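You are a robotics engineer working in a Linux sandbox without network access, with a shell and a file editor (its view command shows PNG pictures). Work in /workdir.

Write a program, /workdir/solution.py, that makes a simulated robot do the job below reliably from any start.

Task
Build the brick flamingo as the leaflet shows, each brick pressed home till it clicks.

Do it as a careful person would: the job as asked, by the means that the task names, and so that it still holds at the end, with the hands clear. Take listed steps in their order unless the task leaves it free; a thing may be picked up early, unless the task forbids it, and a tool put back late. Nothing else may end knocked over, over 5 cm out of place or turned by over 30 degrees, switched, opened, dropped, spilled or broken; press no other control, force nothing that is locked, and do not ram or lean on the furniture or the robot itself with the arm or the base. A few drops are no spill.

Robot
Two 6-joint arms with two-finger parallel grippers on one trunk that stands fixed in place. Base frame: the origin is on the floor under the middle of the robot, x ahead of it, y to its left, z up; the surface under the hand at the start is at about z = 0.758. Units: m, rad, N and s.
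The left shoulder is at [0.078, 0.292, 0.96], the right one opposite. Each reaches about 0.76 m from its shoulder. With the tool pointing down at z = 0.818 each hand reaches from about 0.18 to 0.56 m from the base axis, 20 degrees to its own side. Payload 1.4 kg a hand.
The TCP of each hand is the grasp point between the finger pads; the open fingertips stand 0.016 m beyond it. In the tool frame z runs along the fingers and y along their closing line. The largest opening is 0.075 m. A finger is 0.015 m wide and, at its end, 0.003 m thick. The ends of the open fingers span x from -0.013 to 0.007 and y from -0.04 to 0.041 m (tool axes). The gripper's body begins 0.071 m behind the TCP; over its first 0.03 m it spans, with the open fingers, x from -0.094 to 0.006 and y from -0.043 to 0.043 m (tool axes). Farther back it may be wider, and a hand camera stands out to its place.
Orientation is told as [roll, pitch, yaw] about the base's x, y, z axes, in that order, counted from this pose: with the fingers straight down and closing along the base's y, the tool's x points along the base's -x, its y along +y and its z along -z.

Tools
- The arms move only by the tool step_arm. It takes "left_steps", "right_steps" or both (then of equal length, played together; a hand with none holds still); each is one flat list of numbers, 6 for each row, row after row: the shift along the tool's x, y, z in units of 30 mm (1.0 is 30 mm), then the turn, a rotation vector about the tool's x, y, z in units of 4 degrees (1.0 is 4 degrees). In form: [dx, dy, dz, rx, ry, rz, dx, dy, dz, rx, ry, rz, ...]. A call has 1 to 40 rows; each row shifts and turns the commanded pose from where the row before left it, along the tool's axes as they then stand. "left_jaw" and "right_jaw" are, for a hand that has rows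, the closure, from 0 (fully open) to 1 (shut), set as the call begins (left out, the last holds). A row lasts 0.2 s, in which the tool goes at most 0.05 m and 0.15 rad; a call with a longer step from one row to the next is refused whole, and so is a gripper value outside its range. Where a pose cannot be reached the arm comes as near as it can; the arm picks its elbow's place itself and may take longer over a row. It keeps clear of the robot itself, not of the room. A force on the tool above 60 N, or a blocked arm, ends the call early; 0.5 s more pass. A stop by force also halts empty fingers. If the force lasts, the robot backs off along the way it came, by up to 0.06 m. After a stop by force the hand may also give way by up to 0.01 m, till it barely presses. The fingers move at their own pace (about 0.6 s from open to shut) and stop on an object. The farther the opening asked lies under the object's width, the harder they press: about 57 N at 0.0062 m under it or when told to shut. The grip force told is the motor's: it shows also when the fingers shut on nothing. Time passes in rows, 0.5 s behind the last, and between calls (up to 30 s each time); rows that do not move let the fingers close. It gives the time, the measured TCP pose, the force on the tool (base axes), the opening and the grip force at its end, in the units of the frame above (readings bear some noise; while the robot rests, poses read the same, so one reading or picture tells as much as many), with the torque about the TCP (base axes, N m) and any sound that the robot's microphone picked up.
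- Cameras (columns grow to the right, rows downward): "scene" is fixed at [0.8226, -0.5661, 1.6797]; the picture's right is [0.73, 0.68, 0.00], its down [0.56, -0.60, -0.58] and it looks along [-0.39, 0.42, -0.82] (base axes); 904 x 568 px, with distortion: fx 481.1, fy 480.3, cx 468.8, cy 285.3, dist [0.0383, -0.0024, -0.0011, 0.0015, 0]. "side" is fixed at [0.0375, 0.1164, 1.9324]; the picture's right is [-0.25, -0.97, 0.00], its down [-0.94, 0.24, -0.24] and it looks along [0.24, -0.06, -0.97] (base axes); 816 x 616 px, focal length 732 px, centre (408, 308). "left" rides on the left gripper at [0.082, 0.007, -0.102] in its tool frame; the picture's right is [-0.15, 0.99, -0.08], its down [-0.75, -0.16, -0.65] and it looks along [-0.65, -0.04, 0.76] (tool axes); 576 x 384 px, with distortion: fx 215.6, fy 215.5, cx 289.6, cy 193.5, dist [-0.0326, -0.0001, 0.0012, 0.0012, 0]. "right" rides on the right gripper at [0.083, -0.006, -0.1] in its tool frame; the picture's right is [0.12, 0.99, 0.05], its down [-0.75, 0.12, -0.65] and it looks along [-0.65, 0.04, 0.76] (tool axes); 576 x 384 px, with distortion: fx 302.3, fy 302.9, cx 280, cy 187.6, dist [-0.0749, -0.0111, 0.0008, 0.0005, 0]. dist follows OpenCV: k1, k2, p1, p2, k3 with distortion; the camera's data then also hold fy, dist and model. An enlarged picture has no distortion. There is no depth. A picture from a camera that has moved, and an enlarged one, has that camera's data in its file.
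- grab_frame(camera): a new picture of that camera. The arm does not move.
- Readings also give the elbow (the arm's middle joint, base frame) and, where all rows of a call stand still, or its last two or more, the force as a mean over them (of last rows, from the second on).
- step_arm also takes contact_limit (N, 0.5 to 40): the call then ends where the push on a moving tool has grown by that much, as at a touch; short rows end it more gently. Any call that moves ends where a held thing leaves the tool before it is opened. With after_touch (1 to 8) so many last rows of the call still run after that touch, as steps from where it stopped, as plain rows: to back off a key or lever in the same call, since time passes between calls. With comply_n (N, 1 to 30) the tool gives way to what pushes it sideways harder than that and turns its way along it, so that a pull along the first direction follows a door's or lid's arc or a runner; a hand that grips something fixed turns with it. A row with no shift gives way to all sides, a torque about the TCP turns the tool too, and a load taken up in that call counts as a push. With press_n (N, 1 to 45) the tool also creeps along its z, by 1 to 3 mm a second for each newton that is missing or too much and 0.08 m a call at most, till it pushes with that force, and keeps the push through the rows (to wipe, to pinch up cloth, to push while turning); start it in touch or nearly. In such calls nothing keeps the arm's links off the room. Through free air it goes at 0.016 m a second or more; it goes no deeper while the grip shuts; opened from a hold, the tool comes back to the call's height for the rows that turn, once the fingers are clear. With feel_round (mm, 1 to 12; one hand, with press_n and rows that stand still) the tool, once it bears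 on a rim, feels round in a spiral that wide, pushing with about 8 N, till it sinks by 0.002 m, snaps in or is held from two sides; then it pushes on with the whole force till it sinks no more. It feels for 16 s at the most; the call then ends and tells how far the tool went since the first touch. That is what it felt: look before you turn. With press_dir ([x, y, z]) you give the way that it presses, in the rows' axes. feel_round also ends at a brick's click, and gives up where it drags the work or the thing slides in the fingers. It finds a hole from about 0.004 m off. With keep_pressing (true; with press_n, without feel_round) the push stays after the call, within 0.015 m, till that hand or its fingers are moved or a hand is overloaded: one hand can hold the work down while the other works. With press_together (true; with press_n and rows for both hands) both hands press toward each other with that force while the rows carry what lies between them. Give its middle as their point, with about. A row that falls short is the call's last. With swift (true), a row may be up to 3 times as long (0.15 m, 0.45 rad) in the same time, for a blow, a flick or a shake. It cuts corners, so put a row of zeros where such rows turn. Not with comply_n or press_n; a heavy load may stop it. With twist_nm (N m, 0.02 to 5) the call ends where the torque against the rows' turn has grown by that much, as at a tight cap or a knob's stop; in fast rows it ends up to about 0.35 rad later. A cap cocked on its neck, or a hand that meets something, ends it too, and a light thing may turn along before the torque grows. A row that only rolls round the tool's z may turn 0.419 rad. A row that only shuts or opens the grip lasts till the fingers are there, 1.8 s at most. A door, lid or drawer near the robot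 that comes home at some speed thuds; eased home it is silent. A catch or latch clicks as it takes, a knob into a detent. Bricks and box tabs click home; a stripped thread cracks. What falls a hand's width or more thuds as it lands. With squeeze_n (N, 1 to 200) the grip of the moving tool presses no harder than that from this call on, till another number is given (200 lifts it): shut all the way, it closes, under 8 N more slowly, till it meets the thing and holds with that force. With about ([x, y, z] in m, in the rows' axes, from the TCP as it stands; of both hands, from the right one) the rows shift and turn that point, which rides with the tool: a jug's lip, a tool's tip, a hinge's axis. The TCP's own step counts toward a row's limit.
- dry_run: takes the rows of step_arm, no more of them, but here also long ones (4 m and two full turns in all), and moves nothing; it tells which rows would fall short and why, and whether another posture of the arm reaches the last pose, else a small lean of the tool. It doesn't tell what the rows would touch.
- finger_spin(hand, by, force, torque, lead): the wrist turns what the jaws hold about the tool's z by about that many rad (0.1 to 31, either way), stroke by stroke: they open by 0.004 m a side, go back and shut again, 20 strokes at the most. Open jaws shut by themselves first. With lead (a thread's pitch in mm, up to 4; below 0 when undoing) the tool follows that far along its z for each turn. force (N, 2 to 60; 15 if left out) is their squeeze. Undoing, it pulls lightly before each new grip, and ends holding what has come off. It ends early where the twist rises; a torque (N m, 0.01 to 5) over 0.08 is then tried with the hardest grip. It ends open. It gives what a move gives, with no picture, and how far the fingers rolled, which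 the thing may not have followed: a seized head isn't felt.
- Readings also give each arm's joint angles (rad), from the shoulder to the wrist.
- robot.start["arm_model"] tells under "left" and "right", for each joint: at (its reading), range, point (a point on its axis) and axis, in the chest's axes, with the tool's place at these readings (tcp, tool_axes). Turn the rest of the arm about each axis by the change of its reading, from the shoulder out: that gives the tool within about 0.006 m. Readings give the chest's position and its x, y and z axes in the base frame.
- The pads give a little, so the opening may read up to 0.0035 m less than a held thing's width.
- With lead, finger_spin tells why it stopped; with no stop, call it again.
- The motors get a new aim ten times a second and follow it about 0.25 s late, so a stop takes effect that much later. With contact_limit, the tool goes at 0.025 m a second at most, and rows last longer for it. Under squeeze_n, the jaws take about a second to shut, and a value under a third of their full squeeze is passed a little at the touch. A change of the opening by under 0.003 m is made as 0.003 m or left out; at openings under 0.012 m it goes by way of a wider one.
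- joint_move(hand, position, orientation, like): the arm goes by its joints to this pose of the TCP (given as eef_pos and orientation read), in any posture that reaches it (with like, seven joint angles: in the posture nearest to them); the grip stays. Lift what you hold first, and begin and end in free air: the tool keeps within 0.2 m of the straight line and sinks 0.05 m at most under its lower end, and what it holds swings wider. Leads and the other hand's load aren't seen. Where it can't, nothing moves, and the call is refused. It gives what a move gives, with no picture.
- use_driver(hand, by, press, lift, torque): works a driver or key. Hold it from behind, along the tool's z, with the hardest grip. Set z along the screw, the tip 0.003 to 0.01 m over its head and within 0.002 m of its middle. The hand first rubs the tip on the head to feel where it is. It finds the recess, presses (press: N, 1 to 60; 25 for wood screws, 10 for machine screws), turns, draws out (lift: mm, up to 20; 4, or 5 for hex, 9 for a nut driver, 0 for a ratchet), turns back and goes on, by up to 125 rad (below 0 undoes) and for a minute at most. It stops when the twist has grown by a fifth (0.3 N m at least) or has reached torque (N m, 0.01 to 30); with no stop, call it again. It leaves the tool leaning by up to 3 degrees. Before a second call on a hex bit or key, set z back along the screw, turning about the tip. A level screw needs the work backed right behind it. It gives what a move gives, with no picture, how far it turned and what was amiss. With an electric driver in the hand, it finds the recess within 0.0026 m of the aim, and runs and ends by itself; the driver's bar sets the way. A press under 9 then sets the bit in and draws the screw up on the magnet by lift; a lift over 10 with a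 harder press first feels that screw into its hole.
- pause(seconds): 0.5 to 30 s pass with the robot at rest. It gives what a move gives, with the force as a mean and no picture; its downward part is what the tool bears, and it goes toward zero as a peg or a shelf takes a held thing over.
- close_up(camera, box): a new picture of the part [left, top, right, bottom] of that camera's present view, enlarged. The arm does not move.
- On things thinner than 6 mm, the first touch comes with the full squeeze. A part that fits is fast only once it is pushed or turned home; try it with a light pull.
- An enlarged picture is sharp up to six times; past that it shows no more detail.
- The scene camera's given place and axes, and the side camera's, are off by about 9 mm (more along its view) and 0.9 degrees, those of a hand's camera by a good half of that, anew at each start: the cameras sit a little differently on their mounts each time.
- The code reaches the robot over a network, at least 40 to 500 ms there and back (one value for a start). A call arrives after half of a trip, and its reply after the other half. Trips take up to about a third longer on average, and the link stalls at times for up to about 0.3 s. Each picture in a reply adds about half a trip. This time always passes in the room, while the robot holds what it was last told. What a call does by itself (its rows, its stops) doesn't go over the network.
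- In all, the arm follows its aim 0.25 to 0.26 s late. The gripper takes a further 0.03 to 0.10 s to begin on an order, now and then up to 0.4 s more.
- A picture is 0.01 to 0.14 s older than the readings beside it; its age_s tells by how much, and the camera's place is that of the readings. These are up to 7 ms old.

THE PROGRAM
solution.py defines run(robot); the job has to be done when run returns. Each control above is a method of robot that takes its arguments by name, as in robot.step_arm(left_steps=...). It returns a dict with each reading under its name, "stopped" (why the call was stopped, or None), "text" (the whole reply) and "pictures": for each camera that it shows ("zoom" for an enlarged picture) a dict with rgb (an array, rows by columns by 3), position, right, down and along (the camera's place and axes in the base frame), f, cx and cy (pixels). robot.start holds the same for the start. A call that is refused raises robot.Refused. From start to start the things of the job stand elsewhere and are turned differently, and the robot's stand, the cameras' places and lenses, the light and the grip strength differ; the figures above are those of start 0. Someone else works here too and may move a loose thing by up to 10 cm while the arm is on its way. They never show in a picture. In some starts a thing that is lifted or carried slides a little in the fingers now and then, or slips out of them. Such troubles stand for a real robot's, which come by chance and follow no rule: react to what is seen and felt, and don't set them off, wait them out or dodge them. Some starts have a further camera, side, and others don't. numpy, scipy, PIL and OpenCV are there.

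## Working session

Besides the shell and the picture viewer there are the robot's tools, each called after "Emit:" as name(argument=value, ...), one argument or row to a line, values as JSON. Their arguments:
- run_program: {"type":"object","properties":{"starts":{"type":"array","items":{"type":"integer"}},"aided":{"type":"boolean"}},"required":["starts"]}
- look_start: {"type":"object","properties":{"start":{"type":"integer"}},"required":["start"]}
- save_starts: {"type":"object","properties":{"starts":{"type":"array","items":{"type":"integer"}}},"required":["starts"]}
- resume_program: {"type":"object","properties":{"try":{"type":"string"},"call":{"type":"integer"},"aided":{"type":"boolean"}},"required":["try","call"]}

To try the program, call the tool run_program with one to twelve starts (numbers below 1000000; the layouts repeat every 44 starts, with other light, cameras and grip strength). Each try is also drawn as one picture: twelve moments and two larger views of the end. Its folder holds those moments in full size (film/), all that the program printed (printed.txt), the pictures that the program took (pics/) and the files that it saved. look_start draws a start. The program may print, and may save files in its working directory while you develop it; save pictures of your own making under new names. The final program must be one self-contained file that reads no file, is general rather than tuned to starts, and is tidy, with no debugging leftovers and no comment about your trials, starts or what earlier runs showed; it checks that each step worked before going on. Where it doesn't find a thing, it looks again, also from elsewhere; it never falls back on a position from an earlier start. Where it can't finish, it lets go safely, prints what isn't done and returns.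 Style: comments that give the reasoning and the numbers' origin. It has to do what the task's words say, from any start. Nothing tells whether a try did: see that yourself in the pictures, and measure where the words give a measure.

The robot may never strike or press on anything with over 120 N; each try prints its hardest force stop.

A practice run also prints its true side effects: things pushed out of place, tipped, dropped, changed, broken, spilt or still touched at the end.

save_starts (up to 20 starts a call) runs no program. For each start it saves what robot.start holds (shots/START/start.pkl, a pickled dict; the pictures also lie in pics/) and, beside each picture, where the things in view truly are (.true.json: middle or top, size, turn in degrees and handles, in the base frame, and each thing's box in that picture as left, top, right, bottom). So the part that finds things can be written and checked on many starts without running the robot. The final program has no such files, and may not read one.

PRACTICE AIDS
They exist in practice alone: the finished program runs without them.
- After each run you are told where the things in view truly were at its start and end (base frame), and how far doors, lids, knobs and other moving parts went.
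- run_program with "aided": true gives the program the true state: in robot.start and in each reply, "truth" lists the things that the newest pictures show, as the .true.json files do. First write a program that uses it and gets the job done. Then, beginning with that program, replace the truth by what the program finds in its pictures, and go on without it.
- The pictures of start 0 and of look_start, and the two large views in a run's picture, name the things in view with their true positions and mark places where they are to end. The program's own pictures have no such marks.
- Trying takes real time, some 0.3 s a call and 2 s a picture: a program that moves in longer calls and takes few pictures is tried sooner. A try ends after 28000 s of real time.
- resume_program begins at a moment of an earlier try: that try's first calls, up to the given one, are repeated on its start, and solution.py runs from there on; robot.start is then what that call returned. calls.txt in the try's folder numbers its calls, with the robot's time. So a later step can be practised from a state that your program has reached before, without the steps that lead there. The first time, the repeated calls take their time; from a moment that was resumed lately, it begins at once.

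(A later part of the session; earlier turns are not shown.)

View /workdir/runs/002_start0/leaf0.png

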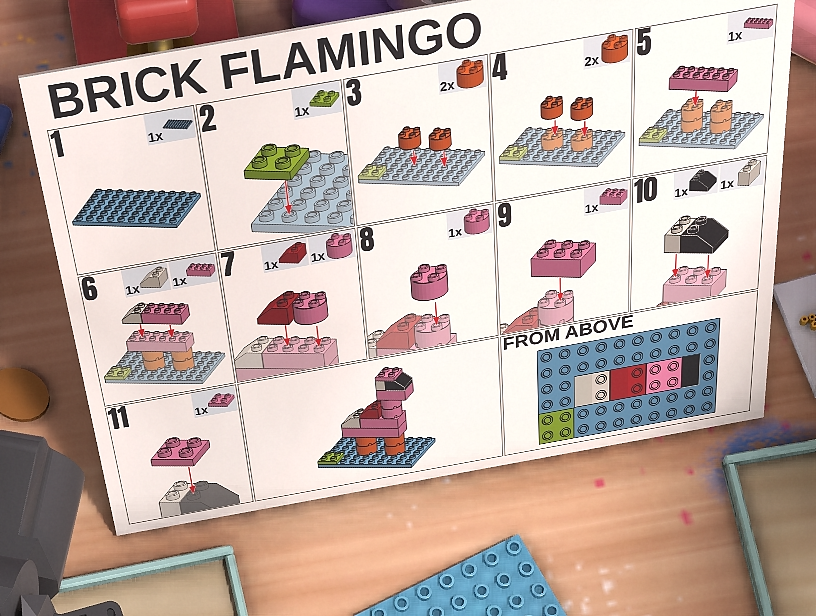

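View /workdir/runs/002_start0/leaf1.png

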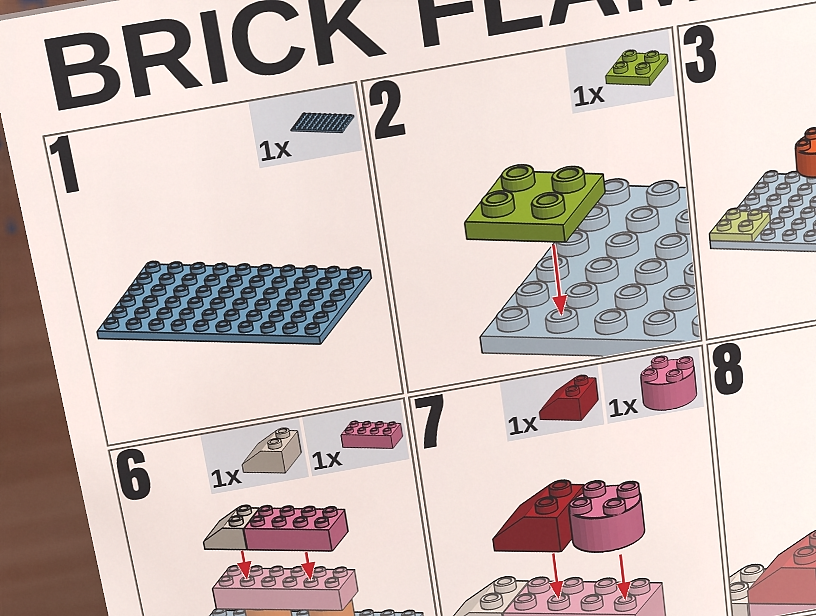

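View /workdir/runs/002_start0/leaf2.png

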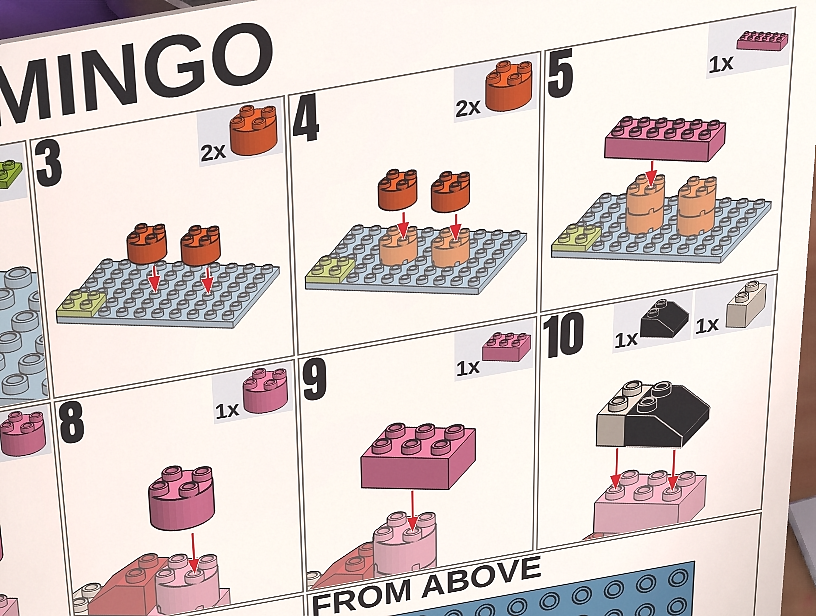

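View /workdir/runs/002_start0/leaf3.png

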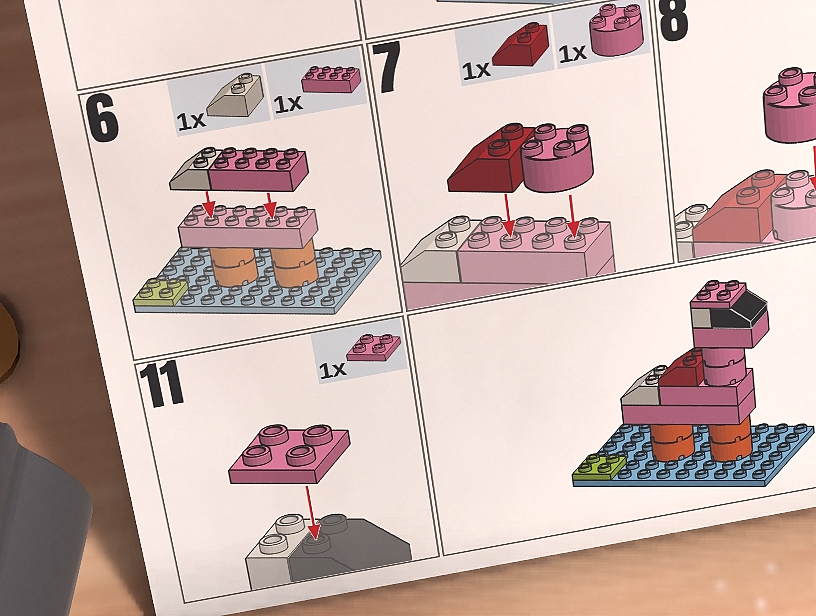

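View /workdir/runs/002_start0/leaf4.png

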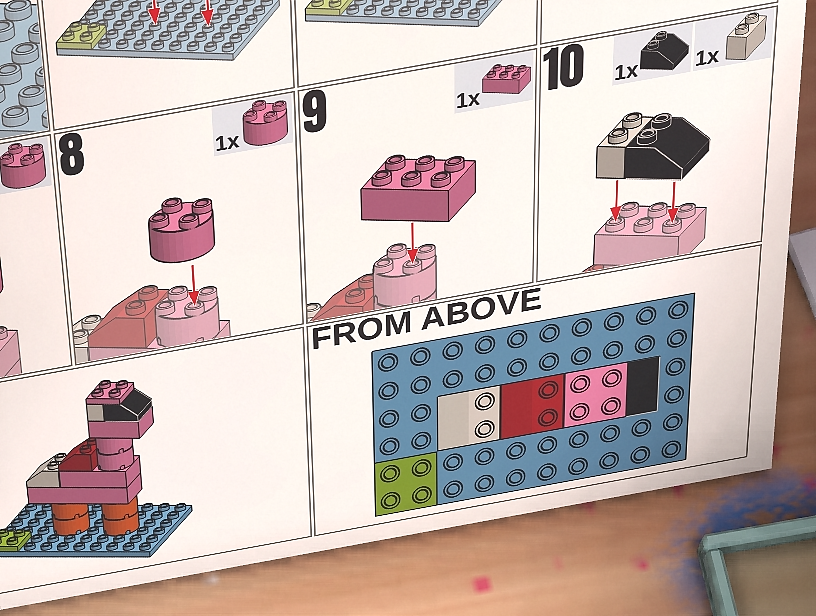

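```bash
cd /workdir && cat > /tmp/a.py <<'EOF'
import pickle, json, glob, numpy as np
from collections import Counter
for s in range(20):
    d=pickle.load(open(f'shots/{s}/start.pkl','rb'))
    things={}
    for f in glob.glob(f'shots/{s}/pics/*.true.json'):
        for t in json.load(open(f))['things']:
            things[(t['name'],tuple(t['centre']))]=t
    print('== start',s,len(things),list(d['pictures']), 'L',d['left_eef_pos'],'R',d['right_eef_pos'], 'chest', d['chest position'])
    for c,p in d['pictures'].items():
        print('   ',c,p['rgb'].shape,np.round(p['position'],3),np.round(p['along'],2),p['f'],p.get('dist'),p.get('model'))
    if s<6:
      for k,t in things.items():
        print('      ',t['name'],t['centre'],t['size'],t['yaw'],t['tilt'],t['foot_top_z'])
EOF
python3 /tmp/a.py; ls shots/1/pics
```

```text
== start 0 16 ['scene', 'right', 'left', 'side'] L [0.2793, 0.1842, 1.0257] R [0.2915, -0.4159, 1.0098] chest [-0.0001, -0.0001, 0.9599]
    scene (568, 904, 3) [ 0.823 -0.566  1.68 ] [-0.39  0.42 -0.82] 481.1 [ 0.0383 -0.0024 -0.0011  0.0015  0.    ] radial
    right (384, 576, 3) [ 0.211 -0.421  1.111] [ 0.64  0.03 -0.77] 302.3 [-0.0749 -0.0111  0.0008  0.0005  0.    ] radial
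    left (384, 576, 3) [0.198 0.191 1.128] [ 0.65 -0.04 -0.76] 215.6 [-0.0326 -0.0001  0.0012  0.0012  0.    ] radial
    side (616, 816, 3) [0.038 0.116 1.932] [ 0.24 -0.06 -0.97] 731.9 None None
       light blue base plate [0.419, -0.063, 0.763] [0.16, 0.096, 0.011] -77.0 0 [0.758, 0.768]
       light green two-by-two building plate [0.338, -0.468, 0.768] [0.032, 0.032, 0.011] 69.0 0 [0.763, 0.773]
       orange round brick [0.29, -0.113, 0.769] [0.032, 0.032, 0.023] 7.0 0 [0.758, 0.781]
       orange round brick [0.248, 0.252, 0.769] [0.032, 0.032, 0.023] 111.0 0 [0.758, 0.781]
       orange round brick [0.457, -0.567, 0.769] [0.032, 0.032, 0.023] -8.0 0 [0.758, 0.781]
       orange round brick [0.415, 0.226, 0.774] [0.032, 0.032, 0.023] -77.0 0 [0.763, 0.786]
       pink two-by-six brick [0.486, 0.236, 0.774] [0.096, 0.032, 0.023] 86.0 0 [0.763, 0.786]
       pink two-by-four brick [0.405, -0.463, 0.774] [0.064, 0.032, 0.023] 133.0 0 [0.763, 0.786]
       white two-by-two sloped brick [0.443, -0.395, 0.774] [0.032, 0.032, 0.023] 20.0 0 [0.763, 0.786]
       pink round brick [0.394, 0.407, 0.769] [0.032, 0.032, 0.023] 7.0 0 [0.758, 0.781]
       red two-by-two sloped brick [0.541, -0.565, 0.769] [0.032, 0.032, 0.023] -75.0 0 [0.758, 0.781]
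       pink round brick [0.307, -0.185, 0.769] [0.032, 0.032, 0.023] 50.0 0 [0.758, 0.781]
       pink two-by-three brick [0.22, -0.383, 0.769] [0.048, 0.032, 0.023] 170.0 0 [0.758, 0.781]
       white one-by-two brick [0.326, 0.151, 0.774] [0.032, 0.016, 0.023] 165.0 0 [0.763, 0.786]
       black two-by-two sloped brick [0.29, -0.009, 0.769] [0.032, 0.032, 0.023] -156.0 0 [0.758, 0.781]
       pink two-by-two building plate [0.392, 0.172, 0.768] [0.032, 0.032, 0.011] 155.0 0 [0.763, 0.773]
== start 1 16 ['scene', 'right', 'left', 'side'] L [0.351, 0.3149, 0.9713] R [0.305, -0.3874, 0.9705] chest [0.0, -0.0001, 0.9601]
    scene (568, 904, 3) [ 0.644 -0.757  1.432] [-0.35  0.68 -0.64] 533.4 [ 0.0522 -0.0296 -0.0013  0.0007  0.    ] radial
    right (384, 576, 3) [ 0.221 -0.391  1.076] [ 0.57  0.07 -0.82] 225.9 [-0.0617  0.0173  0.     -0.      0.    ] radial
    left (384, 576, 3) [0.27  0.317 1.076] [ 0.6  -0.09 -0.8 ] 187.6 [-0.0286  0.0026 -0.0004  0.0011  0.    ] radial
    side (616, 816, 3) [ 0.196 -0.06   1.878] [ 0.12  0.13 -0.98] 669.1 None None
       light blue base plate [0.488, 0.045, 0.762] [0.16, 0.096, 0.011] -69.0 0 [0.757, 0.768]
       light green two-by-two building plate [0.502, -0.218, 0.767] [0.032, 0.032, 0.011] 82.0 0 [0.762, 0.773]
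       orange round brick [0.573, 0.435, 0.769] [0.032, 0.032, 0.023] -63.0 0 [0.757, 0.78]
       orange round brick [0.315, 0.182, 0.769] [0.032, 0.032, 0.023] 82.0 0 [0.757, 0.78]
       orange round brick [0.428, 0.382, 0.774] [0.032, 0.032, 0.023] -132.0 0 [0.762, 0.785]
       orange round brick [0.496, -0.087, 0.769] [0.032, 0.032, 0.023] -53.0 0 [0.757, 0.78]
       pink two-by-six brick [0.424, 0.478, 0.769] [0.096, 0.032, 0.023] -129.0 0 [0.757, 0.78]
       pink two-by-four brick [0.523, -0.326, 0.774] [0.064, 0.032, 0.023] -25.0 0 [0.762, 0.785]
       white two-by-two sloped brick [0.599, -0.226, 0.774] [0.032, 0.032, 0.023] 81.0 0 [0.762, 0.785]
       pink round brick [0.278, 0.415, 0.769] [0.032, 0.032, 0.023] -84.0 0 [0.757, 0.78]
       red two-by-two sloped brick [0.403, -0.046, 0.769] [0.032, 0.032, 0.023] 84.0 0 [0.757, 0.78]
       pink round brick [0.336, -0.02, 0.769] [0.032, 0.032, 0.023] -135.0 0 [0.757, 0.78]
       pink two-by-three brick [0.457, -0.441, 0.769] [0.048, 0.032, 0.023] 153.0 0 [0.757, 0.78]
       white one-by-two brick [0.532, 0.39, 0.774] [0.032, 0.016, 0.023] 111.0 0 [0.762, 0.785]
       black two-by-two sloped brick [0.377, 0.13, 0.769] [0.032, 0.032, 0.023] -160.0 0 [0.757, 0.78]
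       pink two-by-two building plate [0.469, 0.295, 0.767] [0.032, 0.032, 0.011] -55.0 0 [0.762, 0.773]
== start 2 16 ['scene', 'right', 'left', 'side'] L [0.264, 0.0683, 0.9721] R [0.2977, -0.1487, 1.0097] chest [0.0002, 0.0001, 0.96]
    scene (568, 904, 3) [ 0.08  -0.94   1.438] [ 0.38  0.68 -0.63] 660.1 [ 0.0139 -0.0024 -0.0006 -0.0005  0.    ] radial
    right (384, 576, 3) [ 0.214 -0.153  1.115] [ 0.63  0.04 -0.78] 212.0 [-0.0387  0.0019 -0.0003  0.0001  0.    ] radial
    left (384, 576, 3) [0.183 0.077 1.073] [ 0.63 -0.1  -0.77] 217.4 [-0.0464  0.0061  0.0007  0.0018  0.    ] radial
    side (616, 816, 3) [ 0.447 -0.226  1.9  ] [-0.02  0.07 -1.  ] 536.1 None None
       light blue base plate [0.463, -0.126, 0.762] [0.16, 0.096, 0.011] -84.0 0 [0.757, 0.767]
       light green two-by-two building plate [0.481, 0.195, 0.767] [0.032, 0.032, 0.011] 173.0 0 [0.762, 0.772]
       orange round brick [0.618, 0.152, 0.768] [0.032, 0.032, 0.023] -107.0 0 [0.757, 0.78]
       orange round brick [0.458, -0.012, 0.768] [0.032, 0.032, 0.023] -95.0 0 [0.757, 0.78]
       orange round brick [0.563, -0.12, 0.768] [0.032, 0.032, 0.023] -110.0 0 [0.757, 0.78]
       orange round brick [0.385, -0.584, 0.768] [0.032, 0.032, 0.023] 48.0 0 [0.757, 0.78]
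       pink two-by-six brick [0.54, 0.227, 0.773] [0.096, 0.032, 0.023] -98.0 0 [0.762, 0.785]
       pink two-by-four brick [0.592, -0.564, 0.771] [0.064, 0.032, 0.023] -77.0 4 [0.757, 0.785]
       white two-by-two sloped brick [0.547, 0.002, 0.768] [0.032, 0.032, 0.023] -67.0 0 [0.757, 0.78]
       pink round brick [0.35, 0.243, 0.768] [0.032, 0.032, 0.023] -30.0 0 [0.757, 0.78]
       red two-by-two sloped brick [0.405, -0.452, 0.773] [0.032, 0.032, 0.023] 86.0 0 [0.762, 0.785]
       pink round brick [0.607, -0.429, 0.768] [0.032, 0.032, 0.023] 58.0 0 [0.757, 0.78]
       pink two-by-three brick [0.383, 0.008, 0.768] [0.048, 0.032, 0.023] 1.0 0 [0.757, 0.78]
       white one-by-two brick [0.334, 0.062, 0.768] [0.032, 0.016, 0.023] 110.0 0 [0.757, 0.78]
       black two-by-two sloped brick [0.368, -0.124, 0.768] [0.032, 0.032, 0.023] 146.0 0 [0.757, 0.78]
       pink two-by-two building plate [0.303, -0.582, 0.762] [0.032, 0.032, 0.011] -79.0 0 [0.757, 0.767]
== start 3 16 ['scene', 'right', 'left', 'side'] L [0.2156, 0.5072, 1.0015] R [0.2629, -0.0671, 0.9709] chest [-0.0001, 0.0001, 0.96]
    scene (568, 904, 3) [0.671 0.942 1.95 ] [-0.18 -0.54 -0.82] 696.8 [ 0.0022  0.0075 -0.0019  0.0005  0.    ] radial
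    right (384, 576, 3) [ 0.186 -0.076  1.072] [ 0.56  0.04 -0.82] 260.8 [-0.0793  0.0028 -0.0013 -0.0005  0.    ] radial
    left (384, 576, 3) [0.138 0.518 1.107] [ 0.6  -0.02 -0.8 ] 231.3 [-0.0266 -0.0017  0.0007  0.0012  0.    ] radial
    side (616, 816, 3) [0.055 0.108 1.872] [ 0.27  0.02 -0.96] 750.5 None None
       light blue base plate [0.493, 0.104, 0.762] [0.16, 0.096, 0.011] -35.0 0 [0.756, 0.767]
       light green two-by-two building plate [0.467, 0.415, 0.767] [0.032, 0.032, 0.011] 32.0 0 [0.761, 0.772]
       orange round brick [0.464, 0.628, 0.768] [0.032, 0.032, 0.023] 155.0 0 [0.756, 0.78]
       orange round brick [0.385, 0.26, 0.768] [0.032, 0.032, 0.023] 129.0 0 [0.756, 0.78]
       orange round brick [0.358, 0.093, 0.768] [0.032, 0.032, 0.023] -6.0 0 [0.756, 0.78]
       orange round brick [0.388, -0.004, 0.768] [0.032, 0.032, 0.023] -100.0 0 [0.756, 0.78]
       pink two-by-six brick [0.55, 0.453, 0.773] [0.096, 0.032, 0.023] 80.0 0 [0.761, 0.785]
       pink two-by-four brick [0.635, -0.217, 0.77] [0.064, 0.032, 0.023] -118.0 4 [0.756, 0.784]
       white two-by-two sloped brick [0.614, 0.499, 0.768] [0.032, 0.032, 0.023] -52.0 0 [0.756, 0.78]
       pink round brick [0.405, 0.337, 0.773] [0.032, 0.032, 0.023] -40.0 0 [0.761, 0.785]
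       red two-by-two sloped brick [0.461, -0.005, 0.768] [0.032, 0.032, 0.023] -71.0 0 [0.756, 0.78]
       pink round brick [0.312, -0.015, 0.768] [0.032, 0.032, 0.023] -72.0 0 [0.756, 0.78]
       pink two-by-three brick [0.307, -0.151, 0.768] [0.048, 0.032, 0.023] -96.0 0 [0.756, 0.78]
       white one-by-two brick [0.568, 0.259, 0.768] [0.032, 0.016, 0.023] -76.0 0 [0.756, 0.78]
       black two-by-two sloped brick [0.413, 0.467, 0.773] [0.032, 0.032, 0.023] 71.0 0 [0.761, 0.785]
       pink two-by-two building plate [0.442, -0.348, 0.762] [0.032, 0.032, 0.011] -149.0 0 [0.756, 0.767]
== start 4 16 ['scene', 'right', 'left', 'side'] L [0.2829, 0.2774, 1.0154] R [0.3067, -0.3796, 0.9675] chest [0.0001, 0.0001, 0.9601]
    scene (568, 904, 3) [0.554 0.876 1.558] [-0.05 -0.67 -0.74] 514.3 [ 0.02    0.0008 -0.0001  0.0005  0.    ] radial
    right (384, 576, 3) [ 0.228 -0.387  1.071] [ 0.55  0.11 -0.83] 282.6 [-0.0977  0.0035  0.0005  0.0018  0.    ] radial
    left (384, 576, 3) [0.203 0.282 1.119] [ 0.61 -0.07 -0.79] 222.5 [-0.0385  0.0081 -0.0009 -0.      0.    ] radial
    side (616, 816, 3) [0.182 0.188 1.865] [ 0.24 -0.11 -0.96] 602.9 None None
       light blue base plate [0.49, 0.187, 0.761] [0.16, 0.096, 0.011] -87.0 0 [0.756, 0.767]
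       light green two-by-two building plate [0.44, 0.411, 0.766] [0.032, 0.032, 0.011] 122.0 0 [0.761, 0.772]
       orange round brick [0.39, 0.196, 0.768] [0.032, 0.032, 0.023] -151.0 0 [0.756, 0.779]
       orange round brick [0.73, 0.473, 0.768] [0.032, 0.032, 0.023] -147.0 0 [0.756, 0.779]
       orange round brick [0.405, 0.48, 0.773] [0.032, 0.032, 0.023] -163.0 0 [0.761, 0.784]
       orange round brick [0.546, -0.307, 0.768] [0.032, 0.032, 0.023] -43.0 0 [0.756, 0.779]
       pink two-by-six brick [0.334, 0.567, 0.768] [0.096, 0.032, 0.023] 41.0 0 [0.756, 0.779]
       pink two-by-four brick [0.573, 0.037, 0.768] [0.064, 0.032, 0.023] 9.0 0 [0.756, 0.779]
       white two-by-two sloped brick [0.332, 0.132, 0.768] [0.032, 0.032, 0.023] -7.0 0 [0.756, 0.779]
       pink round brick [0.575, -0.212, 0.773] [0.032, 0.032, 0.023] 15.0 0 [0.761, 0.784]
       red two-by-two sloped brick [0.415, -0.322, 0.768] [0.032, 0.032, 0.023] 107.0 0 [0.756, 0.779]
       pink round brick [0.478, -0.317, 0.768] [0.032, 0.032, 0.023] -141.0 0 [0.756, 0.779]
       pink two-by-three brick [0.4, 0.115, 0.768] [0.048, 0.032, 0.023] -109.0 0 [0.756, 0.779]
       white one-by-two brick [0.603, 0.458, 0.768] [0.032, 0.016, 0.023] 82.0 0 [0.756, 0.779]
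       black two-by-two sloped brick [0.487, 0.603, 0.768] [0.032, 0.032, 0.023] -174.0 0 [0.756, 0.779]
       pink two-by-two building plate [0.495, 0.043, 0.761] [0.032, 0.032, 0.011] -170.0 0 [0.756, 0.767]
== start 5 16 ['scene', 'right', 'left', 'side'] L [0.3076, 0.2443, 0.9729] R [0.285, -0.4273, 0.9723] chest [-0.0001, 0.0001, 0.9601]
    scene (568, 904, 3) [0.735 0.618 1.592] [-0.36 -0.48 -0.8 ] 575.7 [ 0.0021  0.0014  0.0004 -0.0017  0.    ] radial
    right (384, 576, 3) [ 0.208 -0.429  1.076] [ 0.58 -0.02 -0.81] 251.0 [-0.0852  0.003  -0.0006 -0.0013  0.    ] radial
    left (384, 576, 3) [0.225 0.253 1.078] [ 0.64 -0.03 -0.77] 226.4 [-0.0974  0.0134  0.0012 -0.0003  0.    ] radial
    side (616, 816, 3) [ 0.23  -0.227  1.828] [ 0.23  0.26 -0.94] 639.0 None None
       light blue base plate [0.492, 0.032, 0.765] [0.16, 0.096, 0.011] -70.0 0 [0.759, 0.77]
       light green two-by-two building plate [0.395, 0.268, 0.77] [0.032, 0.032, 0.011] -104.0 0 [0.764, 0.775]
       orange round brick [0.355, 0.024, 0.771] [0.032, 0.032, 0.023] -26.0 0 [0.759, 0.783]
       orange round brick [0.447, 0.484, 0.771] [0.032, 0.032, 0.023] -65.0 0 [0.759, 0.783]
       orange round brick [0.615, -0.075, 0.771] [0.032, 0.032, 0.023] 13.0 0 [0.759, 0.783]
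       orange round brick [0.406, -0.358, 0.771] [0.032, 0.032, 0.023] -39.0 0 [0.759, 0.783]
       pink two-by-six brick [0.648, 0.396, 0.771] [0.096, 0.032, 0.023] 130.0 0 [0.759, 0.783]
       pink two-by-four brick [0.599, -0.208, 0.776] [0.064, 0.032, 0.023] 50.0 0 [0.764, 0.788]
       white two-by-two sloped brick [0.476, -0.307, 0.776] [0.032, 0.032, 0.023] -66.0 0 [0.764, 0.788]
       pink round brick [0.571, 0.083, 0.771] [0.032, 0.032, 0.023] 66.0 0 [0.759, 0.783]
       red two-by-two sloped brick [0.367, -0.105, 0.771] [0.032, 0.032, 0.023] 165.0 0 [0.759, 0.783]
       pink round brick [0.507, 0.221, 0.776] [0.032, 0.032, 0.023] 33.0 0 [0.764, 0.788]
       pink two-by-three brick [0.34, -0.041, 0.771] [0.048, 0.032, 0.023] 13.0 0 [0.759, 0.783]
       white one-by-two brick [0.524, 0.3, 0.776] [0.032, 0.016, 0.023] -80.0 0 [0.764, 0.788]
       black two-by-two sloped brick [0.477, 0.29, 0.776] [0.032, 0.032, 0.023] 116.0 0 [0.764, 0.788]
       pink two-by-two building plate [0.428, -0.43, 0.765] [0.032, 0.032, 0.011] 62.0 0 [0.759, 0.77]
== start 6 16 ['scene', 'right', 'left', 'side'] L [0.2909, 0.1627, 0.9754] R [0.3078, -0.1251, 0.9754] chest [-0.0001, 0.0, 0.9598]
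    scene (568, 904, 3) [-0.022 -1.465  1.845] [ 0.23  0.78 -0.58] 762.4 [ 0.0111 -0.001  -0.0002 -0.0011  0.    ] radial
    right (384, 576, 3) [ 0.225 -0.14   1.081] [ 0.63  0.02 -0.77] 196.4 [-0.069   0.0173  0.0007 -0.0001  0.    ] radial
    left (384, 576, 3) [0.212 0.171 1.081] [ 0.54 -0.04 -0.84] 246.0 [-0.088   0.0142 -0.0012  0.0017  0.    ] radial
    side (616, 816, 3) [ 0.679 -0.278  1.859] [-0.17  0.23 -0.96] 706.6 None None
== start 7 16 ['scene', 'right', 'left', 'side'] L [0.2938, 0.2617, 1.0329] R [0.2926, -0.4148, 0.9789] chest [0.0001, 0.0002, 0.96]
    scene (568, 904, 3) [ 0.588 -0.63   1.546] [-0.17  0.66 -0.73] 609.9 [ 0.0037 -0.014   0.0008  0.      0.    ] radial
    right (384, 576, 3) [ 0.211 -0.416  1.08 ] [ 0.62  0.08 -0.78] 200.6 [-0.047   0.0052  0.0018 -0.001   0.    ] radial
    left (384, 576, 3) [0.214 0.27  1.138] [ 0.61 -0.13 -0.78] 207.0 [-0.0997  0.0202 -0.0014 -0.0019  0.    ] radial
    side (616, 816, 3) [ 0.111 -0.176  1.828] [ 0.24  0.2  -0.95] 696.5 None None
== start 8 16 ['scene', 'right', 'left', 'side'] L [0.32, 0.3925, 0.9689] R [0.3152, -0.3495, 0.9625] chest [-0.0, 0.0001, 0.96]
    scene (568, 904, 3) [0.522 1.125 1.826] [-0.13 -0.66 -0.74] 762.4 [ 0.0587 -0.0153 -0.0011 -0.0004  0.    ] radial
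    right (384, 576, 3) [ 0.241 -0.357  1.065] [ 0.63  0.05 -0.78] 234.7 [-0.0327  0.0056  0.0002 -0.      0.    ] radial
    left (384, 576, 3) [0.244 0.406 1.069] [ 0.57 -0.06 -0.82] 196.1 [-0.0301  0.0007  0.0001 -0.0004  0.    ] radial
    side (616, 816, 3) [ 0.076 -0.132  1.924] [ 0.34  0.13 -0.93] 759.4 None None
== start 9 16 ['scene', 'right', 'left', 'side'] L [0.3216, 0.3037, 0.9767] R [0.3101, -0.3666, 0.9724] chest [0.0, 0.0001, 0.96]
    scene (568, 904, 3) [0.791 1.032 1.622] [-0.43 -0.67 -0.61] 770.1 [ 0.065  -0.0075 -0.0006  0.0024  0.    ] radial
    right (384, 576, 3) [ 0.234 -0.379  1.075] [ 0.66  0.06 -0.75] 212.7 [-0.0639  0.024  -0.0018 -0.0006  0.    ] radial
    left (384, 576, 3) [0.235 0.317 1.081] [ 0.57 -0.14 -0.81] 215.2 [-0.0851  0.0247  0.0017  0.0006  0.    ] radial
    side (616, 816, 3) [ 0.096 -0.225  1.859] [ 0.13  0.29 -0.95] 843.1 None None
== start 10 16 ['scene', 'right', 'left', 'side'] L [0.2791, 0.4298, 0.9788] R [0.3152, -0.347, 0.974] chest [0.0001, 0.0001, 0.96]
    scene (568, 904, 3) [ 1.    -0.179  1.518] [-0.7   0.28 -0.66] 713.2 [0.0008 0.0002 0.0011 0.0023 0.    ] radial
    right (384, 576, 3) [ 0.233 -0.357  1.076] [ 0.66  0.06 -0.75] 191.8 [-0.046   0.0227  0.001  -0.0023  0.    ] radial
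    left (384, 576, 3) [0.201 0.442 1.08 ] [ 0.6   0.01 -0.8 ] 188.5 [-0.055   0.0279  0.0012  0.0004  0.    ] radial
    side (616, 816, 3) [-0.05  -0.741  1.887] [ 0.26  0.62 -0.74] 826.7 None None
== start 11 16 ['scene', 'right', 'left', 'side'] L [0.2948, 0.1523, 0.9765] R [0.3113, -0.1225, 0.9768] chest [0.0001, -0.0, 0.96]
    scene (568, 904, 3) [ 0.723 -0.557  1.699] [-0.32  0.42 -0.85] 542.1 [ 0.0037 -0.001   0.0005  0.001   0.    ] radial
    right (384, 576, 3) [ 0.227 -0.128  1.079] [ 0.59  0.09 -0.8 ] 246.9 [-0.0799  0.0056 -0.0007 -0.0008  0.    ] radial
    left (384, 576, 3) [0.212 0.156 1.079] [ 0.53 -0.08 -0.85] 217.9 [-0.0577  0.0143 -0.0004 -0.0002  0.    ] radial
    side (616, 816, 3) [ 0.066 -0.301  1.842] [ 0.29  0.25 -0.92] 729.5 None None
== start 12 16 ['scene', 'right', 'left', 'side'] L [0.3314, 0.2174, 0.9953] R [0.266, -0.0647, 0.9999] chest [0.0001, -0.0002, 0.9599]
    scene (568, 904, 3) [ 1.034 -0.274  1.512] [-0.65  0.28 -0.7 ] 785.5 [ 0.0148 -0.0305  0.0001  0.0013  0.    ] radial
    right (384, 576, 3) [ 0.187 -0.068  1.105] [ 0.64  0.1  -0.76] 219.4 [-0.0338  0.0133 -0.0011  0.0002  0.    ] radial
    left (384, 576, 3) [0.251 0.229 1.095] [ 0.61  0.01 -0.79] 187.5 [-0.0869  0.0257 -0.0004 -0.0004  0.    ] radial
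    side (616, 816, 3) [0.166 0.03  1.868] [ 0.18  0.01 -0.98] 774.0 None None
== start 13 16 ['scene', 'right', 'left', 'side'] L [0.2879, 0.2733, 0.9765] R [0.3145, -0.3608, 0.9754] chest [-0.0, 0.0001, 0.9598]
    scene (568, 904, 3) [ 0.6   -0.473  1.743] [-0.22  0.4  -0.89] 537.9 [ 0.0024 -0.0189  0.0004  0.001   0.    ] radial
    right (384, 576, 3) [ 0.231 -0.369  1.082] [ 0.58  0.09 -0.81] 253.8 [-0.0996  0.0176  0.0001 -0.0002  0.    ] radial
    left (384, 576, 3) [0.204 0.28  1.081] [ 0.58 -0.08 -0.81] 223.1 [-0.0668  0.0047 -0.0007  0.0006  0.    ] radial
    side (616, 816, 3) [-0.018 -0.155  1.87 ] [ 0.35  0.2  -0.91] 604.9 None None
== start 14 16 ['scene', 'right', 'left', 'side'] L [0.294, 0.2623, 1.0165] R [0.2704, -0.0261, 0.9656] chest [0.0001, -0.0001, 0.96]
    scene (568, 904, 3) [0.605 0.794 1.512] [-0.28 -0.66 -0.7 ] 568.8 [ 0.0019 -0.004   0.0013 -0.0003  0.    ] radial
    right (384, 576, 3) [ 0.186 -0.037  1.071] [ 0.54  0.11 -0.84] 228.8 [-0.0918  0.0431 -0.0012 -0.0007  0.    ] radial
    left (384, 576, 3) [0.212 0.266 1.12 ] [ 0.67 -0.04 -0.74] 205.4 [-0.0685  0.031  -0.0005  0.0018  0.    ] radial
    side (616, 816, 3) [ 0.064 -0.802  1.16 ] [ 0.31  0.87 -0.39] 846.2 None None
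== start 15 16 ['scene', 'right', 'left', 'side'] L [0.2694, 0.0487, 1.002] R [0.2941, -0.2636, 0.9789] chest [0.0001, 0.0001, 0.9601]
    scene (568, 904, 3) [0.758 0.622 1.428] [-0.35 -0.69 -0.63] 731.2 [ 0.0158  0.0049 -0.0012  0.001   0.    ] radial
    right (384, 576, 3) [ 0.209 -0.272  1.082] [ 0.59  0.05 -0.8 ] 229.2 [-0.0621  0.0122 -0.0008 -0.0013  0.    ] radial
    left (384, 576, 3) [0.189 0.051 1.105] [ 0.57 -0.03 -0.82] 196.5 [-0.0671  0.0285 -0.0011 -0.0003  0.    ] radial
    side (616, 816, 3) [0.194 0.111 1.858] [ 0.24 -0.2  -0.95] 755.6 None None
== start 16 16 ['scene', 'right', 'left', 'side'] L [0.2834, 0.2739, 0.9724] R [0.2727, -0.0172, 0.9727] chest [0.0002, 0.0001, 0.9599]
    scene (568, 904, 3) [0.308 0.871 1.463] [ 0.2  -0.75 -0.63] 698.6 [ 0.0598 -0.0193  0.0007  0.0003  0.    ] radial
    right (384, 576, 3) [ 0.193 -0.025  1.076] [ 0.6   0.01 -0.8 ] 221.0 [-0.0338  0.001   0.0004 -0.0001  0.    ] radial
    left (384, 576, 3) [0.197 0.281 1.078] [ 0.66 -0.01 -0.75] 196.2 [-0.0644  0.0315  0.     -0.0006  0.    ] radial
    side (616, 816, 3) [0.556 0.127 1.873] [-0.12 -0.01 -0.99] 779.3 None None
== start 17 16 ['scene', 'right', 'left', 'side'] L [0.2754, 0.19, 1.0312] R [0.2987, -0.402, 0.9844] chest [0.0, -0.0001, 0.96]
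    scene (568, 904, 3) [ 0.084 -0.5    1.758] [ 0.24  0.45 -0.86] 692.5 [ 0.001   0.0005 -0.0006  0.      0.    ] radial
    right (384, 576, 3) [ 0.22  -0.405  1.088] [ 0.63  0.03 -0.77] 238.9 [-0.0631  0.0205  0.0004 -0.0005  0.    ] radial
    left (384, 576, 3) [0.198 0.199 1.131] [ 0.64 -0.06 -0.77] 257.7 [-0.0915  0.0076 -0.0011 -0.0003  0.    ] radial
    side (616, 816, 3) [0.599 0.028 1.928] [-0.24  0.06 -0.97] 631.5 None None
== start 18 16 ['scene', 'right', 'left', 'side'] L [0.3384, 0.2007, 0.971] R [0.2744, -0.445, 0.9693] chest [0.0002, -0.0, 0.9602]
    scene (568, 904, 3) [ 1.014 -0.585  1.442] [-0.61  0.5  -0.62] 664.0 [ 0.0408 -0.018   0.0022 -0.0003  0.    ] radial
    right (384, 576, 3) [ 0.189 -0.457  1.074] [ 0.67  0.01 -0.74] 226.2 [-0.0616  0.0075 -0.     -0.0009  0.    ] radial
    left (384, 576, 3) [0.262 0.203 1.078] [ 0.63 -0.01 -0.78] 205.6 [-0.0719  0.014   0.0034 -0.0012  0.    ] radial
    side (616, 816, 3) [ 0.211 -0.235  1.87 ] [ 0.13  0.22 -0.97] 677.5 None None
== start 19 16 ['scene', 'right', 'left', 'side'] L [0.2948, 0.3751, 1.0205] R [0.2722, 0.0019, 0.9708] chest [-0.0002, -0.0, 0.96]
    scene (568, 904, 3) [0.652 0.691 1.619] [-0.38 -0.49 -0.78] 527.1 [ 0.0432 -0.0046 -0.0018 -0.0002  0.    ] radial
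    right (384, 576, 3) [ 0.19  -0.008  1.073] [ 0.57  0.05 -0.82] 190.7 [-0.0319  0.0098 -0.001   0.0015  0.    ] radial
    left (384, 576, 3) [0.219 0.387 1.124] [ 0.55 -0.11 -0.83] 198.0 [-0.0302  0.0009  0.0012 -0.0006  0.    ] radial
    side (616, 816, 3) [0.035 1.322 1.265] [ 0.27 -0.9  -0.34] 846.2 None None
000_left.json
000_left.png
000_left.true.json
000_right.json
000_right.png
000_right.true.json
000_scene.json
000_scene.png
000_scene.true.json
000_side.json
000_side.png
000_side.true.json
```

```bash
cd /workdir && mkdir -p dev view && cat > dev/montage.py <<'EOF'
import sys, cv2, numpy as np
def montage(imgs, cols, out, w=None, labels=None):
    ims=[]
    for i,im in enumerate(imgs):
        if isinstance(im,str): im=cv2.imread(im)
        if im is None: im=np.zeros((100,100,3),np.uint8)
        if w: im=cv2.resize(im,(w,int(im.shape[0]*w/im.shape[1])),interpolation=cv2.INTER_AREA if w<im.shape[1] else cv2.INTER_CUBIC)
        im=im.copy()
        if labels:
            cv2.putText(im,str(labels[i]),(4,18),0,0.55,(0,0,0),3); cv2.putText(im,str(labels[i]),(4,18),0,0.55,(0,255,255),1)
        ims.append(im)
    H=max(i.shape[0] for i in ims); W=max(i.shape[1] for i in ims)
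    rows=(len(ims)+cols-1)//cols
    M=np.zeros((rows*H,cols*W,3),np.uint8)
    for k,im in enumerate(ims):
        r,c=divmod(k,cols); M[r*H:r*H+im.shape[0],c*W:c*W+im.shape[1]]=im
    cv2.imwrite(out,M)
if __name__=='__main__':
    out,cols,w=sys.argv[1],int(sys.argv[2]),int(sys.argv[3])
    montage(sys.argv[4:],cols,out,w,[a[-28:] for a in sys.argv[4:]])
EOF
python3 dev/montage.py view/m1.jpg 3 660 shots/{1,2,3,4,5,6}/pics/000_side.png; python3 dev/montage.py view/m2.jpg 3 660 shots/{1,2,3,4,5,6,10,12,15}/pics/000_scene.png
```

```text
(no output)
```

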